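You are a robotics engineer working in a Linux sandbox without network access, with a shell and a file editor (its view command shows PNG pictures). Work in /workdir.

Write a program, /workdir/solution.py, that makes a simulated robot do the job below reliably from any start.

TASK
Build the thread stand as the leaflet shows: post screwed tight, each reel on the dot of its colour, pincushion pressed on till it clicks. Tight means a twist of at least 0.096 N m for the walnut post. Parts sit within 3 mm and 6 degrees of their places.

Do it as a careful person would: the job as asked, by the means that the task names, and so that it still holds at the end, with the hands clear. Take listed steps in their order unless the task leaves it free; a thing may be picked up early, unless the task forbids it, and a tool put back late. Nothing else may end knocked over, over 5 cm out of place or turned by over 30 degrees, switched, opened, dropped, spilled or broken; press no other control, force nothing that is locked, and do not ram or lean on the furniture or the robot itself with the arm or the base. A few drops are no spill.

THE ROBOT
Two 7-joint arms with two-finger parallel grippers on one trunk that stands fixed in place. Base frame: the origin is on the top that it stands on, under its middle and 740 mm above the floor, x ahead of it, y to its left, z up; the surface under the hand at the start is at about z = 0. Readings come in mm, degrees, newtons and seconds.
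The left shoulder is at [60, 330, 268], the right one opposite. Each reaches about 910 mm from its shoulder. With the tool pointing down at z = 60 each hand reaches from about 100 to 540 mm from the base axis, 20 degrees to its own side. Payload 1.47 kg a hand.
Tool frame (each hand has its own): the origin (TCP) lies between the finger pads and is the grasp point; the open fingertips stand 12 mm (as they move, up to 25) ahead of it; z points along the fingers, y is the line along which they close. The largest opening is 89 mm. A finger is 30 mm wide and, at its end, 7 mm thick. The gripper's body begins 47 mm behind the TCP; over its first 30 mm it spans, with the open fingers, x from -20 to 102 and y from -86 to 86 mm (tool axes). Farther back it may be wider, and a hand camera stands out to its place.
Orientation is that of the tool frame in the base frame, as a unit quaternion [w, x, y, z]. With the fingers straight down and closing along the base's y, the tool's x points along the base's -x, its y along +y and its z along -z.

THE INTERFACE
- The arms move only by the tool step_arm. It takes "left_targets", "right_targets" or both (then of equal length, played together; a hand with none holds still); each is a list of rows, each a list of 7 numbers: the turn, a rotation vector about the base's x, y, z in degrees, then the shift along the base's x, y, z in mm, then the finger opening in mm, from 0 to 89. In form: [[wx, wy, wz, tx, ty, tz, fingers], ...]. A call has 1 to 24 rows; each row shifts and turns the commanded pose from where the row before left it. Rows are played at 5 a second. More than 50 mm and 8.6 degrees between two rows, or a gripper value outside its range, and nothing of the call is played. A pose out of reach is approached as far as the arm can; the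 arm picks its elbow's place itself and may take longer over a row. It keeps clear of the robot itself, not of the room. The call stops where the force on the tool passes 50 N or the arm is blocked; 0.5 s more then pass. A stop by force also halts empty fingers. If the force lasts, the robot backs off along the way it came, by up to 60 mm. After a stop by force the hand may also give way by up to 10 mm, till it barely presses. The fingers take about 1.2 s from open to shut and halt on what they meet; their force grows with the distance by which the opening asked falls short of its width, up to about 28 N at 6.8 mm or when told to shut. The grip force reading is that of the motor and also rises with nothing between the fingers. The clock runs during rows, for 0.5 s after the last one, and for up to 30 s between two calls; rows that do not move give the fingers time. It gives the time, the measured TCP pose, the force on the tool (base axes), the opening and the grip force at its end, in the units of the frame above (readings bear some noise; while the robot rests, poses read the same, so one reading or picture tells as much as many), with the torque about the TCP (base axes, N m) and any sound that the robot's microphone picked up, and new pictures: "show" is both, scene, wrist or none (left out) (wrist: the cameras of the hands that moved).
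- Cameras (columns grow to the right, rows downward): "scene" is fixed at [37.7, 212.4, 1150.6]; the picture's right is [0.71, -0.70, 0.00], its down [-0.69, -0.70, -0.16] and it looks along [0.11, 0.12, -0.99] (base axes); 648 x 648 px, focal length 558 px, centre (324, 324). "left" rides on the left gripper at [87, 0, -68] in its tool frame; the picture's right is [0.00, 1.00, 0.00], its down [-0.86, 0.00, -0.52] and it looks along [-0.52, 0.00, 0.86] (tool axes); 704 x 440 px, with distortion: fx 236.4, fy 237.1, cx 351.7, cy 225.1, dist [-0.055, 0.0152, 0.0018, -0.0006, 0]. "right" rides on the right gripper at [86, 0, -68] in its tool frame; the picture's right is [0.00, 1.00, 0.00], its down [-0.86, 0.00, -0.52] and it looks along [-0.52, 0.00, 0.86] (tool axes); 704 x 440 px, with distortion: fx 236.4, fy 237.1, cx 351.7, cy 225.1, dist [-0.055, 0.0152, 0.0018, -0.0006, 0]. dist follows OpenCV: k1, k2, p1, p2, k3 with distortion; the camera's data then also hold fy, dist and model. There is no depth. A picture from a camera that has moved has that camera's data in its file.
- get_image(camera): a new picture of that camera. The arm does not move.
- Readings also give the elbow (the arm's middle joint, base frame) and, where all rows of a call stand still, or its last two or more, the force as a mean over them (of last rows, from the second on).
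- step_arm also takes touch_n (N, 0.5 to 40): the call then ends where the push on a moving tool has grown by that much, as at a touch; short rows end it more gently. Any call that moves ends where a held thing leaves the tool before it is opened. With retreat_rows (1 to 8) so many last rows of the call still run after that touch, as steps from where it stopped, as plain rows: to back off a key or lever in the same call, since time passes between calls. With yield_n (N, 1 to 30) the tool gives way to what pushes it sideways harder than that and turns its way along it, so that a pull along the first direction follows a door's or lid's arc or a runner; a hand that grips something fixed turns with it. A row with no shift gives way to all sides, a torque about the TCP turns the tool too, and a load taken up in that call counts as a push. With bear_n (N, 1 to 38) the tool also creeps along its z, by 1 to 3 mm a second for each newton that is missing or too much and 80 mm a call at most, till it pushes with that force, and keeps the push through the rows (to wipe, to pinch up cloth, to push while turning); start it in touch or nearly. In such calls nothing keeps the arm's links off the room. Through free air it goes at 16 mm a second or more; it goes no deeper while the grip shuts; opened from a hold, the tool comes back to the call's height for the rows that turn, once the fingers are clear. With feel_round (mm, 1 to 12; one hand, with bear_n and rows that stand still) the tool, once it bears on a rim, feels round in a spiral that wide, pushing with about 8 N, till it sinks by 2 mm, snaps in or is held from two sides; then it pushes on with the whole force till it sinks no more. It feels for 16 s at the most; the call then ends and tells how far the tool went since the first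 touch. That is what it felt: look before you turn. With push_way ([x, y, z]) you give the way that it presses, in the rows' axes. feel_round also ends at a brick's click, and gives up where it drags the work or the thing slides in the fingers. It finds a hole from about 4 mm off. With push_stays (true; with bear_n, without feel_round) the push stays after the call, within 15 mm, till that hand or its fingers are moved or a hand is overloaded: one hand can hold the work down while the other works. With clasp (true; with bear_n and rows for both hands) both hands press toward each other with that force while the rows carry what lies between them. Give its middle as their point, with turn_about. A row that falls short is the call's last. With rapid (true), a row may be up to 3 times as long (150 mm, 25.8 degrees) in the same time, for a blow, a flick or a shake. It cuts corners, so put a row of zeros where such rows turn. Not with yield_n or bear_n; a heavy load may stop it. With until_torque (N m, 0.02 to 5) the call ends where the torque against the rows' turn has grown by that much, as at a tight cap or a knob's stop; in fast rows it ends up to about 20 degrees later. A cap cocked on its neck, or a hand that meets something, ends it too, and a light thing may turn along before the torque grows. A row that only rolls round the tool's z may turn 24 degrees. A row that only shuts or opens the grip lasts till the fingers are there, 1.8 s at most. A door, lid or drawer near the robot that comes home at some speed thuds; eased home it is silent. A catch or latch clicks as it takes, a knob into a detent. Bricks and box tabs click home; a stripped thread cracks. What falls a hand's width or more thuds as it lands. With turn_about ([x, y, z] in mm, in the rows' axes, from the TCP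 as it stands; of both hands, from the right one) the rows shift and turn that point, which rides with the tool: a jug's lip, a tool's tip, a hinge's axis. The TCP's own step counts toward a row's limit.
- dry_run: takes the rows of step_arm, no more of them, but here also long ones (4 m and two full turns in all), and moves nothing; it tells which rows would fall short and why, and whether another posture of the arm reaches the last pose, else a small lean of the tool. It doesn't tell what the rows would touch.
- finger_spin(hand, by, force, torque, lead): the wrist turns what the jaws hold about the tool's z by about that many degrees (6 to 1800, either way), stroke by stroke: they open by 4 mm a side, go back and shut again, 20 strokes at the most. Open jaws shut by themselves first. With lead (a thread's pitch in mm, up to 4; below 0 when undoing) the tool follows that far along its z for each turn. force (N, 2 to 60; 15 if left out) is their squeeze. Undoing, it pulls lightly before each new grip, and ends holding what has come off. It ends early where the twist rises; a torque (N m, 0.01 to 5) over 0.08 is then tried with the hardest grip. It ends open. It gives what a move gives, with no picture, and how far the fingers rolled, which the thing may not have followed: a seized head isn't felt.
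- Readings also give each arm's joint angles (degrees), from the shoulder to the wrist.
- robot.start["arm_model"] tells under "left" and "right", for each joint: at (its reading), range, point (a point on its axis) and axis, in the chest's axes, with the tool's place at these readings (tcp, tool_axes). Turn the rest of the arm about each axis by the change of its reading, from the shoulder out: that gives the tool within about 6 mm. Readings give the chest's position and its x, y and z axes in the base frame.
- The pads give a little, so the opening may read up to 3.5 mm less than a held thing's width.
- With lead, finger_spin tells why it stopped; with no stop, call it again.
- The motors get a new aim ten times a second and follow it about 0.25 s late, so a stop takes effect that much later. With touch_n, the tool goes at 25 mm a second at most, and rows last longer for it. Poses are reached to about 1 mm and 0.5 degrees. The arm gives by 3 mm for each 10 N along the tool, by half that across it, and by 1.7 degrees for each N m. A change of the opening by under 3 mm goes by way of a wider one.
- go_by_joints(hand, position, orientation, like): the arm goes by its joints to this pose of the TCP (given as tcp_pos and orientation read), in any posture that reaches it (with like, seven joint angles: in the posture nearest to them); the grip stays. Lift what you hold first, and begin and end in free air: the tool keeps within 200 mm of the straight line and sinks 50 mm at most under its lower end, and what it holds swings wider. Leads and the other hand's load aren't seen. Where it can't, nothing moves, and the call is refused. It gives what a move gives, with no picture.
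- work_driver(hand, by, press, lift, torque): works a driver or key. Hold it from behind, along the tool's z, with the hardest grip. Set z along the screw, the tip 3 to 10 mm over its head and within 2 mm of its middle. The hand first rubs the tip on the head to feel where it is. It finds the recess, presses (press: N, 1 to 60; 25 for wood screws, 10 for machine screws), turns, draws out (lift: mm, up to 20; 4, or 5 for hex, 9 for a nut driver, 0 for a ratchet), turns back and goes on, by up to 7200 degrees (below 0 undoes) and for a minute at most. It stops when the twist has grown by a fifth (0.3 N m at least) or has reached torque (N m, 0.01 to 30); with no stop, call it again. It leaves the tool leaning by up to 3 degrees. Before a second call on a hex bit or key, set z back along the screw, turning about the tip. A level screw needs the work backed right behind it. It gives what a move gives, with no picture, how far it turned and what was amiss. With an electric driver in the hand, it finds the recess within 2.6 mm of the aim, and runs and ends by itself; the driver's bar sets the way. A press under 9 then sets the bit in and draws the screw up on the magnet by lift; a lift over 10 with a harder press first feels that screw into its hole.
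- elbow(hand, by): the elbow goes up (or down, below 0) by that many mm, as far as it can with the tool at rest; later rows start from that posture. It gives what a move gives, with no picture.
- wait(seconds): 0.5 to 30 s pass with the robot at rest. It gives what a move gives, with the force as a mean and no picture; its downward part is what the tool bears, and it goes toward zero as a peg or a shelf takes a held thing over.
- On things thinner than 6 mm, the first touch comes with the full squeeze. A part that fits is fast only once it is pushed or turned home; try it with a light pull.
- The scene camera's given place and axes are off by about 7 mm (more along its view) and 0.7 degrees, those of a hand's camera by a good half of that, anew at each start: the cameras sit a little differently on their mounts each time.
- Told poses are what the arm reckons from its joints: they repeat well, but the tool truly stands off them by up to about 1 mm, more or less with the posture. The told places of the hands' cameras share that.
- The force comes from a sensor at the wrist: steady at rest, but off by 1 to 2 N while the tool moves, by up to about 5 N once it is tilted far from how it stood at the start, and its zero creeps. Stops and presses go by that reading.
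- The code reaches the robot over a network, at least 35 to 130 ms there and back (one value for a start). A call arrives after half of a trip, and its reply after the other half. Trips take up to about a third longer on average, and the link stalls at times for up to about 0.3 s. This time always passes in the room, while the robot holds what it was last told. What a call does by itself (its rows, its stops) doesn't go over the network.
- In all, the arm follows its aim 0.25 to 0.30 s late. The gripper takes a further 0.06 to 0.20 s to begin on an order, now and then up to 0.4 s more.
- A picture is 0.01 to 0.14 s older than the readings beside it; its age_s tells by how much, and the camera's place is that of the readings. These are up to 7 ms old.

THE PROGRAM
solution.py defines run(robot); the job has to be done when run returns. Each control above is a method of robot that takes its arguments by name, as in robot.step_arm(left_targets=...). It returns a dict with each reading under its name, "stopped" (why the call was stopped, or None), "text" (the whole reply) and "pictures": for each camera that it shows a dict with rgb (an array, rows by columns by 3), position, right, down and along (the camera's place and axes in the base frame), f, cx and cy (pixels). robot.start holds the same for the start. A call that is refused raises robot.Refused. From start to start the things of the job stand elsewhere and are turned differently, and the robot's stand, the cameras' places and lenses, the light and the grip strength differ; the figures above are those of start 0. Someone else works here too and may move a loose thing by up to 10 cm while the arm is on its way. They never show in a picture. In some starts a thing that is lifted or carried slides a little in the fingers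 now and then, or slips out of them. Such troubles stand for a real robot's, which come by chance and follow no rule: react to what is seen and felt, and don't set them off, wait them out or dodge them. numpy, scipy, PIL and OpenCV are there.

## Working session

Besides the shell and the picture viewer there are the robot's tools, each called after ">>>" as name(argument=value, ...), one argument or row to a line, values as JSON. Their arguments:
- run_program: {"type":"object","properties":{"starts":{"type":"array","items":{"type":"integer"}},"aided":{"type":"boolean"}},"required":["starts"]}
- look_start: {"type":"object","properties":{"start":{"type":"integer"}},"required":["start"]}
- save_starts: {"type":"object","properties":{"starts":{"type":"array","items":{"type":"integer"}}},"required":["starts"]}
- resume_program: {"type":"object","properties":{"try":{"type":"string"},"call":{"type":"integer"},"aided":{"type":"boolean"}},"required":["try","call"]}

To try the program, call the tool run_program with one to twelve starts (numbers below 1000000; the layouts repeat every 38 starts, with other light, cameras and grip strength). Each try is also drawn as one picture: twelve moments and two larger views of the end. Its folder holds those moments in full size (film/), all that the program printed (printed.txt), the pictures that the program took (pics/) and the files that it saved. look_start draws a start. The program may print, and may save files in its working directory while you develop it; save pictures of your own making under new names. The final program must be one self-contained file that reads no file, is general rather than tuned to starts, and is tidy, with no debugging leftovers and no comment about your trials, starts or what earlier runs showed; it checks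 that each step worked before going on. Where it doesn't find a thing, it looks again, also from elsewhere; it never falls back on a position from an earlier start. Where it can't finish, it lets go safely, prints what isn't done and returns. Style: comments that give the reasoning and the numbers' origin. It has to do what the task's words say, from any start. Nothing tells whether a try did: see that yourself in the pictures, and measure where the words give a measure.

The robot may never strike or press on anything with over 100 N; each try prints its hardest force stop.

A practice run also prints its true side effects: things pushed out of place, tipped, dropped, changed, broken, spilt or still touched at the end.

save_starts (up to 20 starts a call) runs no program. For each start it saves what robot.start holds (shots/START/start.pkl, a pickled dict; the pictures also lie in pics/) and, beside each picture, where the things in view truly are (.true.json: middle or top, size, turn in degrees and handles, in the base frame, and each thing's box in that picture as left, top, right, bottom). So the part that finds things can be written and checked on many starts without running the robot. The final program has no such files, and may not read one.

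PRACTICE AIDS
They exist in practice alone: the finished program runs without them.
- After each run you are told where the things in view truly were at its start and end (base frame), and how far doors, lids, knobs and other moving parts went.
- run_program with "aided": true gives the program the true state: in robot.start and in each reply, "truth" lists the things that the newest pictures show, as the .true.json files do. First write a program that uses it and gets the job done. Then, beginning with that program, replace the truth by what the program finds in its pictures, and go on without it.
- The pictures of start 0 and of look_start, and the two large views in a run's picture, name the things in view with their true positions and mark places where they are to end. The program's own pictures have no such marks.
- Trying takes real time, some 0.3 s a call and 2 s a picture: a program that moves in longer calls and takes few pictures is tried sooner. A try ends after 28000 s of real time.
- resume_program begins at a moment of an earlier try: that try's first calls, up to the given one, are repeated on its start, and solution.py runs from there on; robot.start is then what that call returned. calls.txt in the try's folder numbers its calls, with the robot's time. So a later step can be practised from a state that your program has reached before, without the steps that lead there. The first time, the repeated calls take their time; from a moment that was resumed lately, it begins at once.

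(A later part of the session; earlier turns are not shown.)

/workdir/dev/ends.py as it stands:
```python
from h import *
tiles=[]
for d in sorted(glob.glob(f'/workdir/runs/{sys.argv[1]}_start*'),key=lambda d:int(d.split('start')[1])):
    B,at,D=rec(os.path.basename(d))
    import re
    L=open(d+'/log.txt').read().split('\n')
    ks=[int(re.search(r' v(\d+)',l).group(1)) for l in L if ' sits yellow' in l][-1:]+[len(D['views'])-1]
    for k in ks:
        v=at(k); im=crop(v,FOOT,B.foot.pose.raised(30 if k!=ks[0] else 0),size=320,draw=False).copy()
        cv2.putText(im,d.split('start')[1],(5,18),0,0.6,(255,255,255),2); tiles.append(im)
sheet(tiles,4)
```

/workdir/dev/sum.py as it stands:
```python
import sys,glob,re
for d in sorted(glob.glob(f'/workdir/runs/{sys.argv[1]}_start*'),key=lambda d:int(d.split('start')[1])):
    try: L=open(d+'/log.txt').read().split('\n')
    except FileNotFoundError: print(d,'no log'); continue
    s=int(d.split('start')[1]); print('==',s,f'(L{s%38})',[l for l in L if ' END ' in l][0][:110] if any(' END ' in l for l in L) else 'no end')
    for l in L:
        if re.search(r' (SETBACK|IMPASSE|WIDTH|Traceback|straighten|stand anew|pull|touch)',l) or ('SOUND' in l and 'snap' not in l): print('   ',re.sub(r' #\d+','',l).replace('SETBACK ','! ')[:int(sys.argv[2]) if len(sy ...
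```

```bash
cd /workdir; python dev/sum.py 024 2>&1 | cut -c1-220 | head -80; cd dev; python ends.py 024
```

```text
== 268 (L2) 942s #656 v88 END [] cpu 300.70
== 271 (L5) 820s #633 v74 END [] cpu 181.52
== 277 (L11) 826s #497 v87 END [] cpu 323.59
    423s v41 ! the red reel is not where it was seen
    808s v86 feel [-0.8 0.3 1.0] [-1.8 1.5 4.8] left joints allow a turn about the tool's z of: [290.0, -190.0] | the left tool went s
== 284 (L18) 793s #477 v81 END [] cpu 223.97
    516s v50 touch [0.0 -0.8 70.1] [0.0 0.0 -0.1] 
    516s v50 ! the hand was stopped on its way to the foot
== 291 (L25) 915s #719 v79 END [] cpu 239.14
    483s v45 feel [-2.2 -0.2 34.5] [0.7 0.3 5.8] left joints allow a turn about the tool's z of: [100.0, -60.0] | the left tool went s
    544s v48 ! there is no place to set the yellow reel down
    644s v53 ! the yellow reel is not held so that it can be put on
== 298 (L32) 899s #526 v86 END [] cpu 313.92
    367s v31 ! the green reel is not where it was seen
    494s v43 WIDTH red reel 31.50 0.00 [220.7 291.5 111.0] stopped in row 8 (right hand): the held thing left the tool; the commanded 
    494s v43 ! the right arm stopped on its way: stopped in row 8 (right hand): the held thing left the tool; the commanded pose is no
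```

View /workdir/runs/024_start284/film.png

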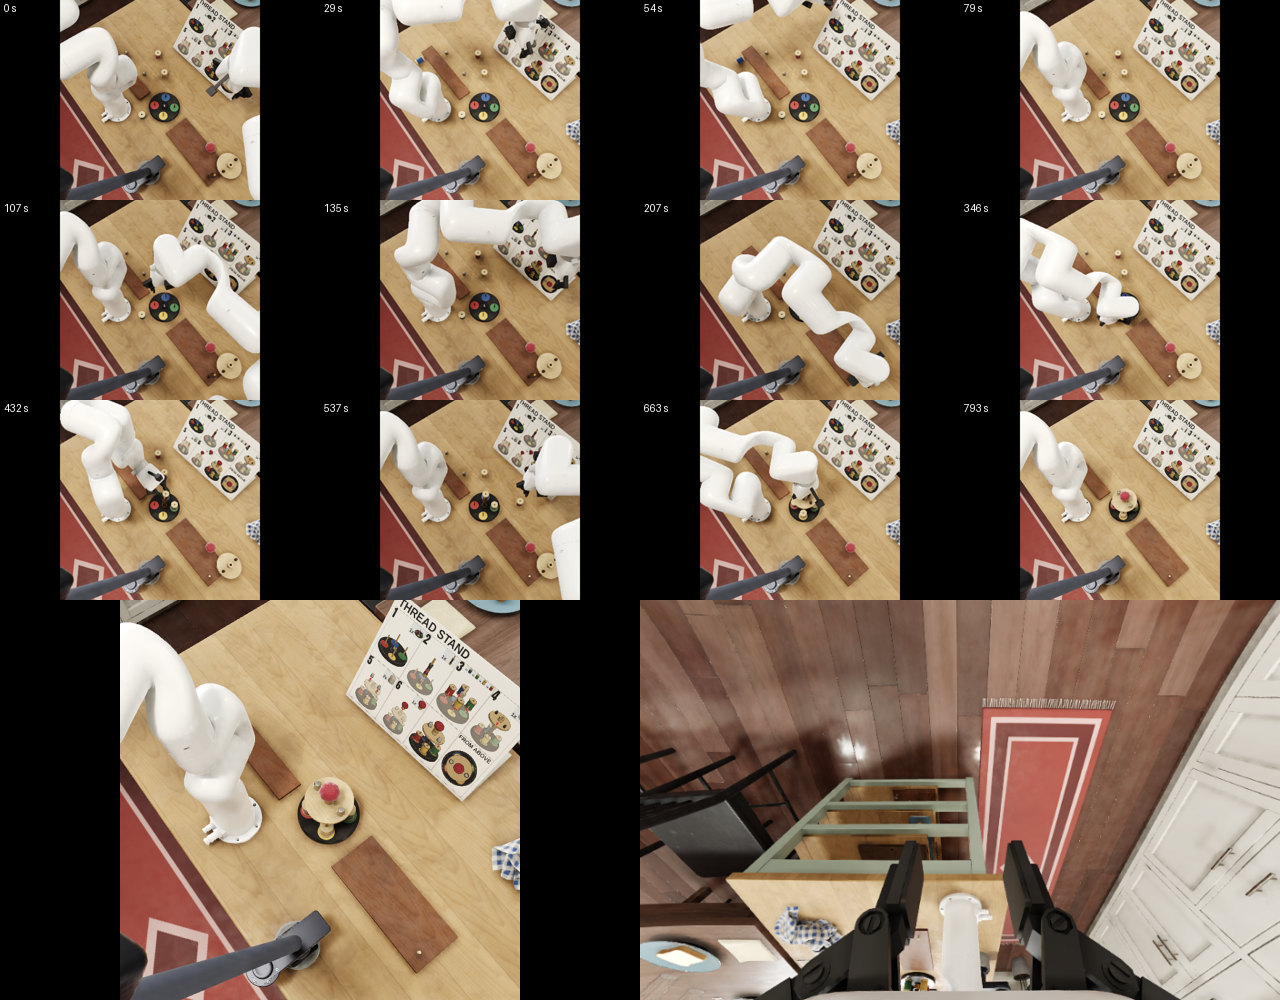

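View /tmp/a.png

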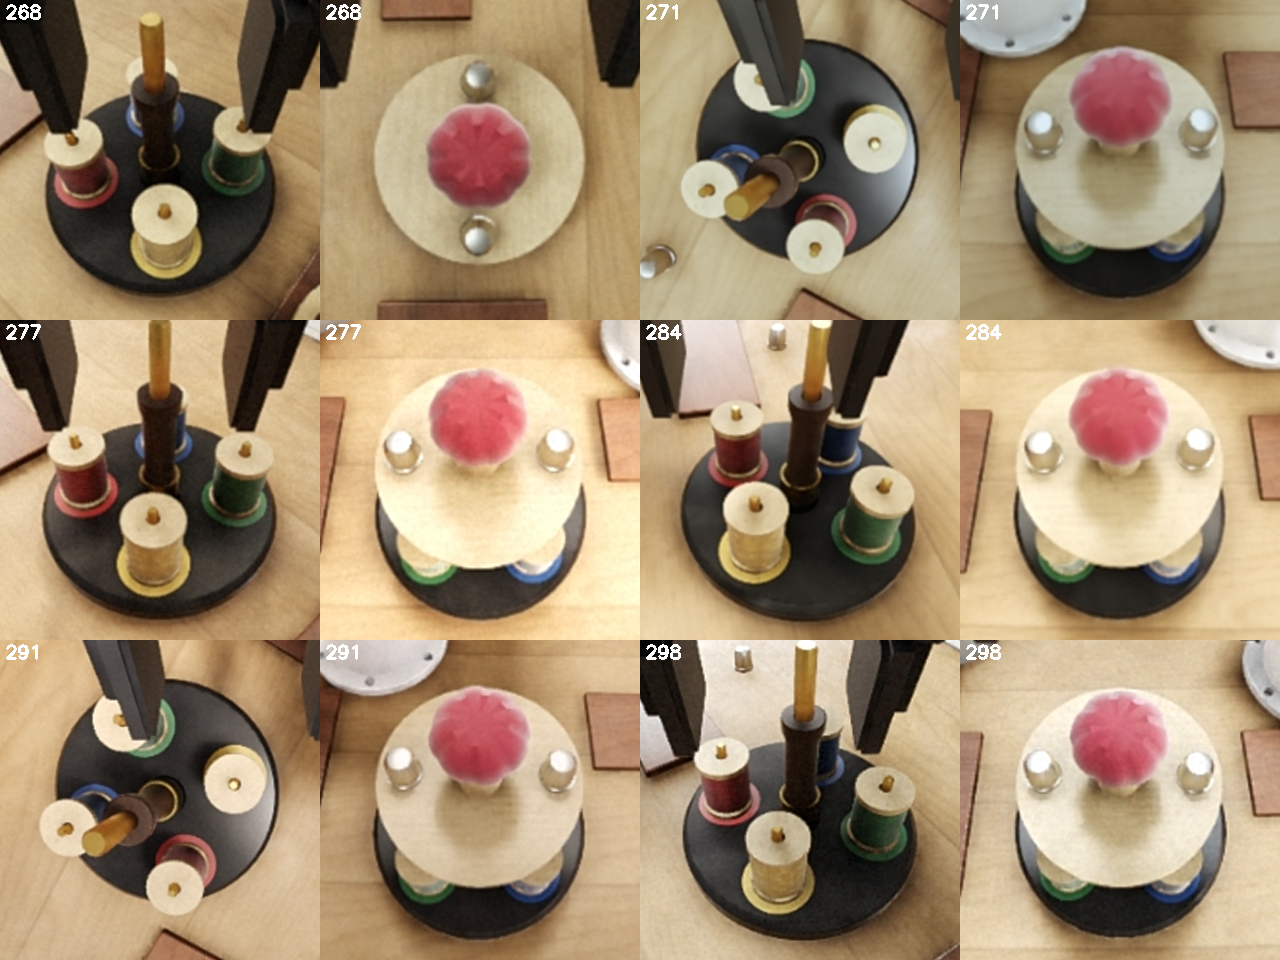

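```bash
cd /workdir; ls runs/024_start284; grep -n "" runs/024_start284/log.txt | awk -F: '{print}' | sed -n '1,400p' | grep -E "^[0-9]+: *(4[6-9][0-9]|5[0-9][0-9])s" | cut -c1-200
```

```text
calls.txt
film
film.png
log.txt
pics
printed.txt
rec.pkl
solution.py
87:460s #249 v46 reach True r397 th-34 roll94 t0
88:460s #249 v46 set down red reel r397 th-34 roll94 t0 [390.0 109.9 44.4]
89:465s #252 v47 grasp red reel 0.68 0.68 31.60 [0.0 0.5 -0.5] [0.0 0.0 0.0]
90:469s #254 v47 set [0.0 -0.5 0.8] [-0.8 -0.5 0.9] stopped in row 10 (left hand): the force on the tool changed
91:498s #268 v47 dry right hand would fall short: row 9 (row 9: the arm would meet the other arm; short by 33.0 mm and 0.0 degrees; another posture of the arm reaches the last pose)
92:498s #269 v47 reach True r584 th75 roll35 t0
93:498s #270 v47 reach True r550 th53 roll-8 t0
94:498s #270 v47 plan red reel right True 16.00 0.85 r550 th53 roll-8 t0
95:501s #273 v48 examine red reel 0.84 0.77 [389.4 110.3 21.0] 0.00
96:501s #273 v48 tint [-29.8 3.3 29.8 -3.3]
97:503s #275 v49 examine red reel 0.80 0.69 [389.8 110.4 22.3] 0.00
98:503s #275 v49 tint [-31.9 2.9 31.9 -2.9]
99:507s #277 v49 grip red reel 31.60 [0.1 0.0 0.4]
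100:510s #280 v49 reach True r584 th75 roll35 t0
101:510s #280 v49 mount red reel r584 th75 roll35 t0
102:513s #283 v50 grasp red reel 0.75 0.75 30.80 [0.7 0.4 -0.4] [0.0 0.0 0.0]
103:513s #283 v50 stand foot 0.84 [-2.0 0.8 -0.4] [-0.1 -0.0 0.0]
104:516s #285 v50 touch [0.0 -0.8 70.1] [0.0 0.0 -0.1] 
105:516s #285 v50 SETBACK the hand was stopped on its way to the foot
106:518s #288 v50 reach True r551 th53 roll7 t0
107:518s #288 v50 set down red reel r551 th53 roll7 t0 [390.1 110.9 48.9]
108:521s #291 v51 grasp red reel 0.37 0.52 30.80 [-1.5 0.8 4.4] [0.0 -4.9 0.0]
109:526s #293 v51 set [0.9 0.2 -0.0] [0.1 -0.2 0.3] stopped in row 11 (right hand): the force on the tool change
110:539s #301 v51 reach True r585 th75 roll-75 t0
111:539s #302 v51 reach True r552 th53 roll-8 t0
112:539s #302 v51 plan red reel right True 16.00 1.36 r552 th53 roll-8 t0
113:542s #305 v52 examine red reel 0.87 0.80 [390.6 110.6 20.8] 0.00
114:542s #305 v52 tint [-29.0 3.9 29.0 -3.9]
115:544s #307 v53 examine red reel 0.82 0.71 [390.8 110.7 21.8] 0.00
116:544s #307 v53 tint [-31.7 3.2 31.7 -3.2]
117:548s #309 v53 grip red reel 32.10 [-0.1 -0.1 0.1]
118:550s #312 v53 reach True r585 th75 roll-75 t-0
119:550s #312 v53 mount red reel r585 th75 roll-75 t-0
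120:554s #315 v54 grasp red reel 0.72 0.72 32.10 [0.4 -0.3 -1.0] [-0.0 0.0 -0.0]
121:554s #315 v54 stand foot 0.82 [0.1 -0.2 -0.4] [-0.0 0.1 0.1]
122:559s #318 v55 grasp red reel 0.70 0.70 32.10 [0.8 -0.1 0.5] [0.0 0.0 -0.0]
123:559s #318 v55 stand foot 0.88 [-0.5 0.1 0.1] [0.0 -0.1 -0.0]
124:561s #320 v55 aim [0.4 0.0 51.8] [0.0 0.1 0.2]
125:569s #322 v55 slide red reel [-0.0 0.4 0.2] [0.1 0.0 0.0] 32.10 stopped in row 5 (right hand): the force
126:572s #325 v56 stand foot 0.85 [0.3 0.3 -0.1] [-0.1 0.0 0.0]
127:572s #325 v56 sits red reel 0.71 [0.4 0.5 -0.1] [-0.0 0.0 -0.0]
128:598s #336 v56 reach True r223 th-48 roll-52 t-10
129:598s #337 v56 reach True r296 th2 roll-2 t-10
130:598s #337 v56 plan yellow reel left True 16.00 0.60 r296 th2 roll-2 t-10
```

```bash
cd /workdir; grep -E "^ *(4[2-9][0-9]|5[0-9][0-9]|6[0-9][0-9])s" runs/024_start291/log.txt | grep -v "reach False" | cut -c1-190 | head -120
```

```text
420s #235 v38 reach True r568 th-68 roll88 t-10
420s #235 v38 mount blue reel r568 th-68 roll88 t-10
423s #238 v39 grasp blue reel 0.66 0.66 31.30 [-0.5 -0.6 0.2] [0.0 0.0 0.0]
423s #238 v39 stand foot 0.85 [0.5 -0.9 -0.3] [0.0 -0.0 -0.0]
428s #241 v40 grasp blue reel 0.69 0.69 31.30 [0.3 -0.1 0.3] [0.0 0.0 0.0]
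428s #241 v40 stand foot 0.84 [-0.5 -0.2 0.6] [-0.0 -0.2 0.0]
430s #243 v40 aim [-0.3 0.4 51.7] [-0.0 0.1 0.1]
437s #245 v40 slide blue reel [0.3 -0.6 1.9] [0.1 -0.5 0.2] 31.30 stopped in row 5 (left hand): the force 
440s #248 v41 stand foot 0.86 [0.6 0.2 0.1] [0.0 -0.2 -0.1]
440s #248 v41 sits blue reel 0.79 [0.6 -0.2 1.6] [0.0 0.0 0.1]
450s #254 v41 reach True r547 th-75 roll-115 t-10
450s #255 v41 reach True r228 th-41 roll-49 t-10
450s #255 v41 plan red reel left True 16.00 0.64 r228 th-41 roll-49 t-10
453s #258 v42 examine red reel 0.80 0.73 [230.9 182.6 19.8] 0.00
453s #258 v42 tint [-61.9 -9.7 61.9 9.7]
453s #258 v42 neighbour thimble 0.75
453s #258 v42 neighbour thimble 0.63
455s #260 v43 examine red reel 0.79 0.74 [230.6 181.2 22.0] 0.00
455s #260 v43 tint [-58.4 -9.3 58.4 9.3]
459s #262 v43 grip red reel 31.70 [0.1 -0.7 -0.1]
462s #265 v43 reach True r547 th-75 roll-115 t-10
462s #265 v43 mount red reel r547 th-75 roll-115 t-10
467s #268 v44 grasp red reel 0.43 0.43 31.70 [1.2 1.0 -1.2] [-0.0 -0.0 -0.1]
467s #268 v44 stand foot 0.84 [1.8 0.7 0.2] [-0.1 -0.1 0.0]
472s #271 v45 grasp red reel 0.00 0.46 31.70 [-1.5 0.7 -5.0] [-0.6 12.0 5.8]
472s #271 v45 stand foot 0.85 [-0.2 -0.2 0.9] [-0.0 -0.1 -0.1]
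475s #273 v45 aim [0.5 -0.1 51.9] [0.1 -0.1 -0.0]
476s #274 v45 slide red reel [-0.3 0.7 46.0] [0.1 -1.4 0.1] 31.70 stopped in row 6 (left hand): the force 
478s #275 v45 slide red reel [-0.4 -1.1 46.0] [0.2 -1.1 -0.1] 31.70 stopped in row 5 (left hand): the force 
483s #276 v45 feel [-2.2 -0.2 34.5] [0.7 0.3 5.8] left joints allow a turn about the tool's z of: [100.0, -60.0] | the left tool went since the first touch: [-1.8, 1.1, -11.7] | stopped in r
484s #277 v45 slide red reel [0.3 -0.3 34.3] [1.1 -1.6 -0.2] 31.70 stopped in row 4 (left hand): the force 
487s #280 v46 stand foot 0.86 [0.9 -0.5 0.2] [-0.1 0.0 0.0]
487s #280 v46 sits red reel 0.82 [-0.8 0.5 1.2] [0.0 0.0 3.2]
518s #292 v46 reach True r481 th61 roll-61 t-18
518s #293 v46 reach True r534 th93 roll132 t-18
518s #293 v46 plan yellow reel right False 16.00 1.99 r534 th93 roll132 t-18
525s #296 v47 examine yellow reel 0.73 0.66 [36.4 205.8 21.8] 0.00
525s #296 v47 tint [4.6 -27.6 -4.6 27.6]
525s #296 v47 neighbour thimble 0.66
525s #296 v47 neighbour thimble 0.57
527s #298 v48 examine yellow reel 0.76 0.73 [36.1 205.7 22.4] 0.00
527s #298 v48 tint [3.1 -28.5 -3.1 28.5]
531s #300 v48 grip yellow reel 31.30 [-0.1 -0.1 0.3]
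534s #303 v48 dry right hand would fall short: row 9 (row 9: the arm would meet the robot's body; short by 19.0 mm and 14.0 degrees; another posture of the arm reaches the last pose)
534s #304 v48 dry right hand would fall short: row 10 (row 10: the arm would meet the other arm; short by 17.0 mm and 13.0 degrees; another posture of the arm reaches the last pose)
534s #305 v48 dry right hand would fall short: row 9 (row 9: the arm would meet the robot's body; short by 6.0 mm and 4.0 degrees; another posture of the arm reaches the last pose)
534s #306 v48 dry right hand would fall short: row 10 (row 10: the arm would meet the other arm; short by 6.0 mm and 4.0 degrees; another posture of the arm reaches the last pose)
534s #307 v48 dry right hand would fall short: row 2 (row 2: the arm would meet the robot's body; short by 16.0 mm and 4.0 degrees; another posture of the arm reaches the last pose)
534s #308 v48 dry right hand would fall short: row 4 (row 4: the arm would meet the other arm; short by 6.0 mm and 2.0 degrees; another posture of the arm reaches the last pose)
534s #309 v48 dry right hand would fall short: row 2 (row 2: the arm would meet the robot's body; short by 24.0 mm and 5.0 degrees; another posture of the arm reaches the last pose)
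534s #310 v48 dry right hand would fall short: row 4 (row 4: the arm would meet the other arm; short by 12.0 mm and 3.0 degrees; another posture of the arm reaches the last pose)
534s #311 v48 dry right hand would fall short: row 3 (row 3: the arm would meet the robot's body; short by 13.0 mm and 9.0 degrees; another posture of the arm reaches the last pose)
534s #312 v48 dry right hand would fall short: row 5 (row 5: the arm would meet the other arm; short by 20.0 mm and 14.0 degrees; another posture of the arm reaches the last pose)
534s #313 v48 dry right hand would fall short: row 3 (row 3: the arm would meet the robot's body; short by 15.0 mm and 10.0 degrees; another posture of the arm reaches the last pose)
534s #314 v48 dry right hand would fall short: row 5 (row 5: the arm would meet the other arm; short by 11.0 mm and 7.0 degrees; another posture of the arm reaches the last pose)
544s #317 v48 SETBACK there is no place to set the yellow reel down
546s #320 v48 reach True r481 th61 roll-61 t-18
546s #320 v48 set down yellow reel r481 th61 roll-61 t-18 [294.1 90.0 43.6]
553s #324 v49 grasp yellow reel 0.61 0.61 31.30 [-0.1 -0.5 -0.1] [0.0 -0.0 -0.0]
556s #326 v49 set [-0.0 0.3 1.2] [-0.1 0.0 0.6] stopped in row 10 (right hand): the force on the tool change
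587s #340 v49 dry left hand would fall short: row 9 (row 9: the arm would meet the other arm; short by 23.0 mm and 4.0 degrees; no clear posture reaches the last pose from here; it does wi
587s #341 v49 dry left hand would fall short: row 12 (row 12: the arm would meet the other arm; short by 39.0 mm and 7.0 degrees; no clear posture reaches the last pose from here; it does 
587s #342 v49 dry left hand would fall short: row 9 (row 9: the arm would meet the other arm; short by 6.0 mm and 1.0 degrees; no clear posture reaches the last pose from here; it does wit
587s #343 v49 dry left hand would fall short: row 11 (row 11: the arm would meet the other arm; short by 16.0 mm and 2.0 degrees; no clear posture reaches the last pose from here; it does 
587s #344 v49 dry left hand would fall short: row 9 (row 9: the arm would meet the other arm; short by 16.0 mm and 2.0 degrees; no clear posture reaches the last pose from here; it does wi
587s #345 v49 dry left hand would fall short: row 12 (row 12: the arm would meet the other arm; short by 25.0 mm and 4.0 degrees; no clear posture reaches the last pose from here; it does 
587s #346 v49 dry left hand would fall short: row 9 (row 9: the arm would meet the other arm; short by 23.0 mm and 4.0 degrees; no clear posture reaches the last pose from here; it does wi
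587s #347 v49 dry left hand would fall short: row 10 (row 10: the arm would meet the other arm; short by 4.0 mm and 1.0 degrees; no clear posture reaches the last pose from here; it does w
587s #348 v49 dry left hand would fall short: row 8 (row 8: the arm would meet the other arm; short by 7.0 mm and 1.0 degrees; no clear posture reaches the last pose from here; it does wit
587s #349 v49 dry left hand would fall short: row 10 (row 10: the arm would meet the other arm; short by 16.0 mm and 2.0 degrees; no clear posture reaches the last pose from here; it does 
587s #350 v49 dry left hand would fall short: row 8 (row 8: the arm would meet the other arm; short by 16.0 mm and 3.0 degrees; no clear posture reaches the last pose from here; it does wi
587s #351 v49 dry left hand would fall short: row 10 (row 10: the arm would meet the other arm; short by 27.0 mm and 4.0 degrees; no clear posture reaches the last pose from here; it does 
587s #352 v49 dry left hand would fall short: row 8 (row 8: the arm would meet the other arm; short by 11.0 mm and 2.0 degrees; no clear posture reaches the last pose from here; it does wi
587s #353 v49 dry left hand would fall short: row 10 (row 10: the arm would meet the other arm; short by 18.0 mm and 3.0 degrees; no clear posture reaches the last pose from here; it does 
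587s #354 v49 dry left hand would fall short: row 9 (row 9: the arm would meet the other arm; short by 12.0 mm and 2.0 degrees; no clear posture reaches the last pose from here; it does wi
587s #355 v49 dry left hand would fall short: row 10 (row 10: the arm would meet the other arm; short by 24.0 mm and 5.0 degrees; no clear posture reaches the last pose from here; it does 
587s #356 v49 dry left hand would fall short: row 10 (row 10: the arm would meet the other arm; short by 12.0 mm and 3.0 degrees; no clear posture reaches the last pose from here; it does 
587s #357 v49 dry left hand would fall short: row 11 (row 11: the arm would meet the other arm; short by 28.0 mm and 6.0 degrees; no clear posture reaches the last pose from here; it does 
587s #358 v49 dry left hand would fall short: row 9 (row 9: the arm would meet the other arm; short by 11.0 mm and 2.0 degrees; another posture of the arm reaches the last pose)
587s #359 v49 dry left hand would fall short: row 11 (row 11: the arm would meet the other arm; short by 39.0 mm and 7.0 degrees; another posture of the arm reaches the last pose)
587s #360 v49 dry left hand would fall short: row 9 (row 9: the arm is stretched; short by 28.0 mm and 4.0 degrees; no clear posture reaches the last pose from here; it does with the tool 
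587s #361 v49 dry left hand would fall short: row 12 (row 12: the arm would meet the other arm; short by 33.0 mm and 5.0 degrees; no clear posture reaches the last pose from here; it does 
587s #362 v49 dry left hand would fall short: row 9 (row 9: the arm would meet the other arm; short by 22.0 mm and 3.0 degrees; no clear posture reaches the last pose from here; it does wi
587s #363 v49 dry left hand would fall short: row 12 (row 12: the arm would meet the other arm; short by 23.0 mm and 3.0 degrees; no clear posture reaches the last pose from here; it does 
587s #364 v49 dry left hand would fall short: row 13 (row 13: the arm would meet the other arm; short by 12.0 mm and 3.0 degrees; no clear posture reaches the last pose from here; it does 
587s #365 v49 dry left hand would fall short: row 13 (row 13: the arm would meet the other arm; short by 26.0 mm and 7.0 degrees; no clear posture reaches the last pose from here; it does 
587s #365 v49 plan yellow reel left True 16.00 1.12 None
594s #371 v49 dry left hand would fall short: row 8 (row 8: the arm would meet the other arm; short by 10.0 mm and 2.0 degrees; no clear posture reaches the last pose from here; it does wi
594s #372 v49 dry left hand would fall short: row 10 (row 10: the arm would meet the other arm; short by 18.0 mm and 3.0 degrees; no clear posture reaches the last pose from here; it does 
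594s #373 v49 dry left hand would fall short: row 9 (row 9: the arm would meet the other arm; short by 11.0 mm and 2.0 degrees; no clear posture reaches the last pose from here; it does wi
594s #374 v49 dry left hand would fall short: row 10 (row 10: the arm would meet the other arm; short by 23.0 mm and 4.0 degrees; no clear posture reaches the last pose from here; it does 
594s #375 v49 dry left hand would fall short: row 10 (row 10: the arm would meet the other arm; short by 10.0 mm and 2.0 degrees; no clear posture reaches the last pose from here; it does 
594s #376 v49 dry left hand would fall short: row 11 (row 11: the arm would meet the other arm; short by 26.0 mm and 6.0 degrees; no clear posture reaches the last pose from here; it does 
594s #377 v49 dry left hand would fall short: row 8 (row 8: the arm would meet the other arm; short by 15.0 mm and 2.0 degrees; no clear posture reaches the last pose from here; it does wi
594s #378 v49 dry left hand would fall short: row 10 (row 10: the arm would meet the other arm; short by 26.0 mm and 4.0 degrees; no clear posture reaches the last pose from here; it does 
594s #379 v49 dry left hand would fall short: row 9 (row 9: the arm would meet the other arm; short by 22.0 mm and 3.0 degrees; no clear posture reaches the last pose from here; it does wi
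594s #380 v49 dry left hand would fall short: row 12 (row 12: the arm would meet the other arm; short by 22.0 mm and 3.0 degrees; no clear posture reaches the last pose from here; it does 
594s #381 v49 dry left hand would fall short: row 10 (row 10: the arm would meet the other arm; short by 35.0 mm and 7.0 degrees; no clear posture reaches the last pose from here; it does 
594s #382 v49 dry left hand would fall short: row 11 (row 11: the arm would meet the other arm; short by 20.0 mm and 4.0 degrees; no clear posture reaches the last pose from here; it does 
594s #383 v49 dry left hand would fall short: row 9 (row 9: the arm is stretched; short by 31.0 mm and 5.0 degrees; no clear posture reaches the last pose from here; it does with the tool 
594s #384 v49 dry left hand would fall short: row 12 (row 12: the arm would meet the other arm; short by 32.0 mm and 5.0 degrees; no clear posture reaches the last pose from here; it does 
594s #385 v49 dry left hand would fall short: row 13 (row 13: the arm would meet the other arm; short by 11.0 mm and 3.0 degrees; no clear posture reaches the last pose from here; it does 
594s #386 v49 dry left hand would fall short: row 13 (row 13: the arm would meet the other arm; short by 25.0 mm and 7.0 degrees; no clear posture reaches the last pose from here; it does 
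594s #387 v49 dry left hand would fall short: row 9 (row 9: the arm would meet the other arm; short by 16.0 mm and 2.0 degrees; no clear posture reaches the last pose from here; it does wi
594s #388 v49 dry left hand would fall short: row 12 (row 12: the arm would meet the other arm; short by 23.0 mm and 4.0 degrees; no clear posture reaches the last pose from here; it does 
594s #389 v49 dry left hand would fall short: row 8 (row 8: the arm would meet the other arm; short by 5.0 mm and 1.0 degrees; no clear posture reaches the last pose from here; it does wit
594s #390 v49 dry left hand would fall short: row 10 (row 10: the arm would meet the other arm; short by 15.0 mm and 2.0 degrees; no clear posture reaches the last pose from here; it does 
594s #391 v49 dry left hand would fall short: row 9 (row 9: the arm would meet the other arm; short by 10.0 mm and 2.0 degrees; another posture of the arm reaches the last pose)
594s #392 v49 dry left hand would fall short: row 10 (row 10: the arm would meet the other arm; short by 37.0 mm and 7.0 degrees; another posture of the arm reaches the last pose)
594s #393 v49 dry left hand would fall short: row 9 (row 9: the arm would meet the other arm; short by 22.0 mm and 4.0 degrees; no clear posture reaches the last pose from here; it does wi
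594s #394 v49 dry left hand would fall short: row 10 (row 10: the arm would meet the other arm; short by 39.0 mm and 7.0 degrees; no clear posture reaches the last pose from here; it does 
594s #395 v49 dry left hand would fall short: row 9 (row 9: the arm is stretched; short by 37.0 mm and 5.0 degrees; no clear posture reaches the last pose from here; it does with the tool 
594s #396 v49 dry left hand would fall short: row 12 (row 12: the arm would meet the other arm; short by 33.0 mm and 4.0 degrees; no clear posture reaches the last pose from here; it does 
594s #397 v49 dry left hand would fall short: row 8 (row 8: the arm would meet the other arm; short by 22.0 mm and 3.0 degrees; no clear posture reaches the last pose from here; it does wi
594s #398 v49 dry left hand would fall short: row 10 (row 10: the arm would meet the other arm; short by 20.0 mm and 3.0 degrees; no clear posture reaches the last pose from here; it does 
594s #399 v49 dry left hand would fall short: row 8 (row 8: the arm would meet the other arm; short by 5.0 mm and 1.0 degrees; another posture of the arm reaches the last pose)
594s #400 v49 dry left hand would fall short: row 10 (row 10: the arm would meet the other arm; short by 26.0 mm and 4.0 degrees; another posture of the arm reaches the last pose)
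594s #401 v49 dry left hand would fall short: row 15 (row 15: the arm would meet the other arm; short by 6.0 mm and 2.0 degrees; no clear posture reaches the last pose from here; it does w
594s #402 v49 dry left hand would fall short: row 14 (row 14: the arm would meet the other arm; short by 4.0 mm and 1.0 degrees; no clear posture reaches the last pose from here; it does w
594s #403 v49 dry left hand would fall short: row 9 (row 9: the arm is stretched; short by 29.0 mm and 5.0 degrees; no clear posture reaches the last pose from here; it does with the tool 
```

```bash
cd /workdir; sed -n '280,290p' runs/024_start284/calls.txt | cut -c1-600; cat src/d_arm.py
```

```text
280 510.2 s dry_run
281 510.4 s dry_run
282 513.1 s step_arm
283 513.2 s get_image
284 514.2 s step_arm
285 515.5 s step_arm
286 517.0 s step_arm
287 517.8 s step_arm
288 518.3 s dry_run
289 518.5 s dry_run
290 521.2 s step_arm

# ---------------------------------------------------------------- the arms

# From arm_model: shoulder to elbow, elbow to wrist, and the wrist's offsets to the TCP.
UPPER_ARM, FOREARM, WRIST_ASIDE, WRIST_BEHIND = 297.7, 351.2, 76.0, 246.8
# The elbow's range keeps the wrist 134 to 649 mm from the shoulder; some is held in reserve.
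WRIST_NEAREST, WRIST_FARTHEST = 142.0, 644.0
ROLL_LIMIT = 158.0      # the last joint ends at 175 degrees, and the elbow's drift takes some
WIDE_OPEN = 88.0


class Arm:
    """One arm: its readings, the pose that it was told, and its ways of moving."""

    def __init__(self, robot, side):
        self.robot, self.side = robot, side
        model = robot.start["arm_model"][side]
        self.shoulder = np.add(robot.start["chest position"], model["point"][0])
        self.outward = np.sign(self.shoulder[1])    # the sense in which it swings to its own side
        self.sense = np.sign(model["axis"][0][2])   # whether its first joint counts up or down
        # The arms' columns with the plugs behind them, the foot of the mast, and the mast, which leans back.
        self.pillars = [Lathe([(radius, 0), (radius, height)], self.shoulder[:2] * [1, flip] - [behind, 0])
                        for flip in (1, -1) for radius, height, behind in ((64, 330, 0), (22, 60, 85))]
        self.pillars += [Lathe([(52, 0), (52, 130)]), Lathe([(48, 70), (48, 330)], (-55, 0))]
        self.trail = []                             # the way that it has travelled since it was last high up
        self.clicked = False                        # whether a click was heard as it moved
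        self.read(robot.start)
        self.told = self.pose
        self.lately = self.pose.p                   # where it was a moment before it last came to rest
        self.opening = min(WIDE_OPEN, self.width)
        self.lens = Pose(np.zeros(3), np.eye(3))    # the camera's true pose in its given one
        self.load = None                            # the part in the fingers
        self.grasp = None                           # and its pose in the tool's frame

    def read(self, reply):
        w, x, y, z = reply[self.side + "_orientation"]
        self.pose = Pose(np.array(reply[self.side + "_tcp_pos"], float),
                         Rotation.from_quat([x, y, z, w]).as_matrix())
        self.width = reply[self.side + "_gripper_width"]
        self.force = np.array(reply.get(self.side + "_mean force", reply[self.side + "_ft_force"]))  #DEV
        self.joints = np.array(reply[self.side + "_joint angles"])
        self.reply = reply  #DEV
        self.stopped = reply["stopped"] or ""
        self.clicked |= any("snap" in line or "click" in line for line in reply["text"].splitlines() if "heard" in line)

    def ask(self, control, **arguments):
        try:
            self.read(getattr(self.robot, control)(**arguments))
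        except self.robot.Refused as refusal:
            raise Setback(f"the robot refused {control}: {refusal}") from refusal

    def radius(self, p):
        return spread(p, self.shoulder)

    def bearing(self, p):
        return bearing(p - self.shoulder)

    def around(self, radius, angle, z):
        """The point at this distance and bearing from the arm's own axis."""
        return self.shoulder * [1, 1, 0] + radius * heading(angle) + z * UP

    def posture(self, pose):
        """Wrist, elbow and last joint's angle with the elbow up, as the arm holds it by itself."""
        flange = pose.p - WRIST_BEHIND * pose.axis
        aside = unit(np.cross(pose.axis, heading(self.bearing(flange) + 90)))
        wrist = flange - WRIST_ASIDE * aside
        span = np.linalg.norm(wrist - self.shoulder)
        line = (wrist - self.shoulder) / span
        along = (UPPER_ARM ** 2 - FOREARM ** 2 + span ** 2) / (2 * span)
        across = np.sqrt(max(UPPER_ARM ** 2 - along ** 2, 0))
        outer = np.cross(line, heading(self.bearing(flange) + 90))
        return wrist, self.shoulder + along * line + across * outer, bearing(aside @ pose.R)

    def strain(self, pose):
        """0 for an easy pose, up to 1 at the end of the arm's ranges, infinite beyond."""
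        wrist, _, roll = self.posture(pose)
        span = np.linalg.norm(wrist - self.shoulder)
        strain = max(0.0, (WRIST_NEAREST + 40 - span) / 40, (span - WRIST_FARTHEST + 30) / 30,
                     (abs(roll) - ROLL_LIMIT + 50) / 50)
        return strain if strain <= 1 else np.inf

    def arc(self, a, b):
        """Poses from a (left out) to b that swing round the arm's own axis, so that neither
        the first nor the last joint has to pass its end."""
        def polar(pose):
            angle = self.bearing(pose.p)
            return np.array([self.radius(pose.p), angle, pose.p[2],
                             wrap(pose.azimuth - angle), pose.tilt])

        def pose_at(share):
            radius, angle, z, roll, tilt = first + share * change
            askew = turn(rotvec(leans[1] @ leans[0].T) * share) @ leans[0]
            return Pose(self.around(radius, angle, z), tool_axes(angle + roll, tilt) @ askew)

        first, change = polar(a), polar(b) - polar(a)
        leans = [tool_axes(pose.azimuth, pose.tilt).T @ pose.R for pose in (a, b)]
        sweep = np.radians(change[1]) * max(self.radius(a.p), self.radius(b.p))
        turning = np.hypot(change[1] + change[3], change[4]) + np.linalg.norm(rotvec(leans[1] @ leans[0].T))
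        n = int(np.ceil(max(1, np.linalg.norm([change[0], sweep, change[2]]) / 46, turning / 7.8)))
        return [pose_at(k / n) for k in range(1, n + 1)]

    def rows(self, poses):
        return [[*map(float, rotvec(b.R @ a.R.T)), *map(float, b.p - a.p), float(self.opening)]
                for a, b in zip([self.told] + poses, poses)]

    def manages(self, poses):
        """Whether the robot itself sees no obstacle in its joints or its body on this way."""
        kept = np.unique(np.linspace(0, len(poses) - 1, 24).round().astype(int))
        rows = self.rows([poses[k] for k in kept])
        try:
            return "short" not in self.robot.dry_run(**{self.side + "_targets": rows})["text"]
        except self.robot.Refused:
            return False

    def play(self, poses, **options):
        """Runs through the poses; tells whether the last one was reached without a stop."""
        for k in range(0, len(poses), 24):
            part = poses[k:k + 24]
            self.ask("step_arm", **{self.side + "_targets": self.rows(part)}, **options)
            # Fingers take some rows' time to shut, so a part is lost that much before it is missed.
            reached = k + np.argmin([np.linalg.norm(pose.p - self.pose.p) for pose in part])
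            if len(poses) > 4:
                self.lately = poses[max(0, reached - 3)].p
            miss = self.pose.p - part[-1].p
            if self.stopped or np.linalg.norm(miss) > 4 or np.linalg.norm(rotvec(self.pose.R @ part[-1].R.T)) > 3:
                self.told = self.pose
                return False
            # The joints stick by some tenths of a millimetre, now this way and now that, so the
            # readings are only blended into what the arm is taken to have been told.
            self.told = Pose(part[-1].p + 0.3 * miss,
                             turn(0.3 * rotvec(self.pose.R @ part[-1].R.T)) @ part[-1].R)
        return True

    def line(self, goal, step=45.0, **options):
        return self.play(between(self.told, goal, step), **options)

    def set_fingers(self, opening):
        self.opening = opening
        told = self.told
        self.play([told])
        if not self.stopped:
            self.told = told

    def call(self, control, **arguments):
        """A control that moves the arm by itself and leaves it told to stay where it is."""
        self.ask(control, hand=self.side, **arguments)
        self.told = self.pose

    def drifted(self, by):
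        """The elbow drifts sideways as the tool rolls, and the wrist may flip over after a steep
        tilt; the arm's ranges are then no longer as reckoned."""
        aside = wrap(self.joints[0] * self.sense - self.bearing(self.posture(self.pose)[0]))
        return abs(aside) > by or abs(self.joints[4]) > 45 + by or self.joints[5] < 0

    def straighten(self, pose):
        """Goes to the pose in the plain posture, with the arm in one upright plane, if the robot finds a way."""
        angle = self.bearing(pose.p)
        plain = [self.sense * angle, -15, 0, 125, 0, 80, -self.sense * wrap(pose.azimuth - angle)]
        x, y, z, w = Rotation.from_matrix(pose.R).as_quat()
        try:
            self.call("go_by_joints", position=pose.p.tolist(), orientation=[w, x, y, z], like=[*map(float, plain)])
        except Setback:
            note("straighten refused")  #DEV
            return False
        return True
```

```bash
cd /workdir; cat dev/wrap.py; grep -E "^ *(6[0-9][0-9]|7[0-9][0-9])s" runs/024_start291/log.txt | grep -v -E "reach False| dry " | cut -c1-190 | head -50
```

```text
# ---- development wrapper: log + recorded views
import pickle, time, traceback, re
_LOG = open("log.txt", "w", buffering=1); _REC = []; _ST = {"t": 0, "n": 0, "truth": {}}
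def _f(x):
    if isinstance(x, np.ndarray): return "[" + " ".join(f"{v:.1f}" for v in x.ravel()) + "]"
    if isinstance(x, (float, np.floating)): return f"{x:.2f}"
    if isinstance(x, dict): return " ".join(f"{k}={_f(v)}" for k, v in x.items())
    return str(x).replace("\n", " | ")
def note(*a): print(f"{_ST['t']:.0f}s #{_ST['n']} v{len(_REC)-1}", *map(_f, a), file=_LOG)
def desc(a, t): return f"r{a.radius(t.p):.0f} th{a.bearing(t.p):.0f} roll{wrap(t.azimuth-a.bearing(t.p)):.0f} t{t.tilt:.0f}"
def tail(arm): return ' | '.join(l for l in arm.reply['text'].split('\n') if not re.match('left_|right_|chest|t:',l))[:330]
def sounds(arm): return {k: v for k, v in arm.reply.items() if "sound" in k}
class _Robot:
    def __init__(self, robot): self._r = robot; self.start = robot.start; self.Refused = robot.Refused
    def __getattr__(self, name):
        def call(**k):
            _ST["n"] += 1
            r = getattr(self._r, name)(**k); _ST["t"] = r.get("t", _ST["t"]); _ST["last"] = r
            B = _ST.get("B")
            for a in B.arms if B and name not in ("dry_run", "get_image") else []:
                w = r[a.side + "_gripper_width"]
                if a.load and abs(w - a.width) > 1.2: note("WIDTH", a.load.name, a.width, w, np.array(r[a.side + "_tcp_pos"]), (r.get("stopped") or "")[:90])
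            for l in r["text"].split("\n"):
                if "heard" in l: note("SOUND", l)
            if name == "dry_run" and "short" in r["text"]: note("dry", re.sub(r"(, \d+)+", "", r["text"])[:170])
            return r
        return call
_look = Lookout.look
def _rec(self, arm):
    v = _look(self, arm); r = _ST["last"]; pic = dict(r["pictures"][arm.side])
    pic["rgb"] = cv2.imencode(".png", pic["rgb"])[1]
    _REC.append(dict(side=arm.side, pic=pic, p=arm.pose.p, R=arm.pose.R, w=arm.width, lens=tuple(arm.lens), truth=r.get("truth"), t=_ST["t"], n=_ST["n"],
                     load=arm.load and self.parts.index(arm.load), grasp=arm.grasp and tuple(arm.grasp), joints=arm.joints,
                     parts=[(p.pose and tuple(p.pose), p.fitted) for p in self.parts]))
    _ST["B"] = self
    return v
Lookout.look = _rec
_run = run
def run(robot):
    try: _run(_Robot(robot))
    except Exception: print(traceback.format_exc()[-700:]); note(traceback.format_exc())
    B = _ST.get("B"); note("END", B and [p.name for p in B.parts if not p.fitted], "cpu", time.process_time())
    pickle.dump(dict(views=_REC, chart=B and [q.astype(np.float32) for q in (B.top, B.bare, B.boards, B.clutter)], lens=B and [tuple(a.lens) for a in B.arms]), open("rec.pkl", "wb"))
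622s #442 v49 reach True r158 th24 roll-144 t10
622s #443 v49 reach True r479 th62 roll-62 t10
622s #443 v49 plan yellow reel right True 16.00 4.46 r479 th62 roll-62 t10
625s #446 v50 examine yellow reel 0.67 0.60 [289.0 91.0 20.8] 0.00
625s #446 v50 tint [1.3 -13.0 -1.3 13.0]
625s #446 v50 neighbour thimble 0.68
627s #448 v51 examine yellow reel 0.68 0.62 [289.2 90.9 21.5] 0.00
627s #448 v51 tint [1.1 -8.1 -1.1 8.1]
631s #450 v51 grip yellow reel 31.00 [0.1 0.0 0.1]
633s #453 v51 reach True r158 th24 roll-144 t10
633s #453 v51 mount yellow reel r158 th24 roll-144 t10
637s #456 v52 grasp yellow reel 0.69 0.69 31.00 [0.2 1.0 0.3] [-0.0 0.0 -0.2]
637s #456 v52 stand foot 0.77 [-2.4 -0.3 0.0] [0.1 -0.1 0.2]
644s #459 v53 grasp yellow reel 0.68 0.68 31.00 [-0.3 0.0 0.7] [-0.0 0.0 -0.0]
644s #459 v53 stand foot 0.74 [-0.1 0.4 0.7] [0.0 -0.1 0.0]
644s #459 v53 SETBACK the yellow reel is not held so that it can be put on
647s #462 v53 reach True r388 th46 roll-46 t10
647s #462 v53 set down yellow reel r388 th46 roll-46 t10 [327.5 -49.0 47.7]
652s #465 v54 grasp yellow reel 0.54 0.54 31.00 [0.3 -1.6 0.1] [0.0 0.0 0.0]
656s #467 v54 set [0.6 -0.1 1.6] [0.0 -0.2 0.6] stopped in row 9 (right hand): the force on the tool changed
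684s #504 v54 plan yellow reel left True 16.00 1.36 None
691s #565 v54 plan yellow reel left True 16.00 2.61 None
718s #577 v54 reach True r155 th21 roll99 t40
718s #578 v54 reach True r385 th47 roll-47 t40
718s #578 v54 plan yellow reel right True 16.00 4.74 r385 th47 roll-47 t40
721s #581 v55 examine yellow reel 0.98 0.91 [329.9 -48.8 21.8] 0.00
721s #581 v55 tint [0.5 -4.0 -0.5 4.0]
723s #583 v56 examine yellow reel 0.95 0.85 [329.9 -48.9 22.2] 0.00
723s #583 v56 tint [0.3 -2.0 -0.3 2.0]
727s #585 v56 grip yellow reel 31.00 [0.4 -0.2 0.3]
730s #588 v56 reach True r155 th21 roll99 t40
730s #588 v56 mount yellow reel r155 th21 roll99 t40
736s #591 v57 grasp yellow reel 0.64 0.64 31.00 [-0.7 -0.2 -0.2] [-0.0 -0.0 -0.0]
736s #591 v57 stand foot 0.77 [0.2 -0.6 0.4] [0.0 -0.1 0.0]
740s #594 v58 grasp yellow reel 0.73 0.73 31.00 [-0.2 0.2 -0.1] [0.0 -0.0 -0.0]
740s #594 v58 stand foot 0.85 [0.1 0.0 0.9] [0.1 -0.2 -0.1]
743s #596 v58 aim [0.1 -0.2 51.8] [0.1 0.4 -0.2]
750s #598 v58 slide yellow reel [-0.3 -0.0 1.0] [0.4 0.0 0.1] 31.00 stopped in row 5 (right hand): the force
753s #601 v59 stand foot 0.84 [-0.1 0.3 0.6] [0.1 -0.0 0.0]
753s #601 v59 sits yellow reel 0.77 [-0.3 0.2 0.9] [0.0 0.0 0.4]
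767s #608 v59 reach True r206 th28 roll-27 t-28
767s #609 v59 reach True r157 th-35 roll35 t-28
767s #609 v59 plan tier right True 16.00 1.56 r157 th-35 roll35 t-28
770s #612 v60 examine tier 0.91 0.84 [180.8 -419.3 20.7] 0.00
772s #614 v61 examine tier 0.87 0.78 [181.0 -419.5 21.2] 0.00
775s #616 v61 grip tier 24.10 [0.1 -0.5 0.2]
778s #619 v61 reach True r206 th28 roll-27 t-28
778s #619 v61 mount tier r206 th28 roll-27 t-28
781s #622 v62 grasp tier 0.70 0.70 24.10 [0.1 -0.3 -0.1] [-0.1 0.0 0.1]
781s #622 v62 stand foot 0.83 [0.4 0.1 -0.1] [-0.0 0.0 -0.0]
```

```bash
cd /workdir; cat > solution.py <<'EOF'
def run(robot):
    print(robot.start.get("stopped"))
    print(robot.start["text"])
EOF
```

```text
(no output)
```

>>> resume_program(
  try="024_start284",
  call=285,
)

```text
start 284: the program ran to its end; ended at 516 s after 0 calls; force stops 0; side effects: reel red is still touched; picture: runs/025_start284/film.png
truly, at the start (base frame, mm): iron stand foot middle [245.0, 200.0, 33.0], turned -90.0 degrees; cotton reel middle [395.0, 445.0, 21.0], turned -120.0 degrees; cotton reel middle [352.0, 337.0, 21.0], turned 7.0 degrees; cotton reel middle [131.0, 227.0, 21.0], turned 125.0 degrees; cotton reel middle [136.0, 608.0, 15.0], turned -92.0 degrees; round tier middle [301.0, -195.0, 20.0], turned 1.0 degrees; steel thimble middle [275.0, 405.0, 11.0], turned 66.0 degrees; steel thimble middle [275.0, 562.0, 11.0], turned 158.0 degrees; walnut post middle [201.0, -175.0, 64.0], turned -90.0 degrees; pincushion middle [282.0, -85.0, 30.0], turned -21.0 degrees; tier board middle [231.0, -55.0, 10.0], turned -90.0 degrees; thread stand leaflet middle [606.0, 240.0, 133.0], turned -86.0 degrees; spool board middle [205.0, 480.0,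 4.0], turned -90.0 degrees; gingham napkin middle [559.0, -197.0, 20.0], its own corners [[464.0, -145.0, 1.0], [502.0, -244.0, 1.0], [565.0, -322.0, 1.0], [677.0, -142.0, 2.0]], 23% lying open
truly, at the end (base frame, mm): iron stand foot middle [245.0, 200.0, 33.0], turned -90.0 degrees; cotton reel middle [211.0, 233.0, 165.0], turned -25.0 degrees; cotton reel middle [352.0, 337.0, 21.0], turned 7.0 degrees; cotton reel middle [279.0, 167.0, 37.0], turned 115.0 degrees; cotton reel middle [279.0, 234.0, 37.0], turned 114.0 degrees; round tier middle [301.0, -195.0, 20.0], turned 1.0 degrees; steel thimble middle [275.0, 405.0, 11.0], turned 66.0 degrees; steel thimble middle [275.0, 562.0, 11.0], turned 158.0 degrees; walnut post middle [245.0, 200.0, 78.0], turned -143.0 degrees; pincushion middle [282.0, -85.0, 30.0], turned -21.0 degrees; spool board middle [205.0, 480.0, 4.0], turned -90.0 degrees; tier board middle [231.0, -55.0, 10.0], turned -90.0 degrees; thread stand leaflet middle [606.0, 240.0, 133.0], turned -86.0 degrees
None
t: 515.5
left_tcp_pos: [-226.6, 740.2, 329.8]
left_orientation: [0.0, 0.462, 0.887, -0.001]
left_ft_force: [-0.2, -0.4, -0.3]
left_moment: [0.08, -0.02, 0.01]
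left_gripper_width: 47.6
left_grasp_force: 0.0
left_joint angles: [-122.3, 4.3, -2.7, 95.1, 0.1, 80.8, 0.0]
left_elbow: [17.9, 391.9, 556.0]
right_tcp_pos: [209.6, 235.2, 193.8]
right_orientation: [-0.003, 0.575, 0.818, 0.001]
right_ft_force: [0.0, 0.0, -0.1]
right_moment: [-0.01, 0.0, 0.0]
right_gripper_width: 30.8
right_grasp_force: 27.5
right_joint angles: [28.8, 39.5, 62.8, 89.8, -36.1, 73.1, -12.8]
right_elbow: [217.1, -190.0, 479.0]
right hand out of reach, approached as far as the arm can: row 3 (row 3: the arm would meet the other arm; short by 5.0 mm and 0.0 degrees)
right joints allow a turn about the tool's z of: [200.0, 0.0]
chest position: [-0.0, -0.0, 268.1]
chest axes: [[1.0, 0.0, 0.0], [0.0, 1.0, 0.0], [0.0, 0.0, 1.0]]
```

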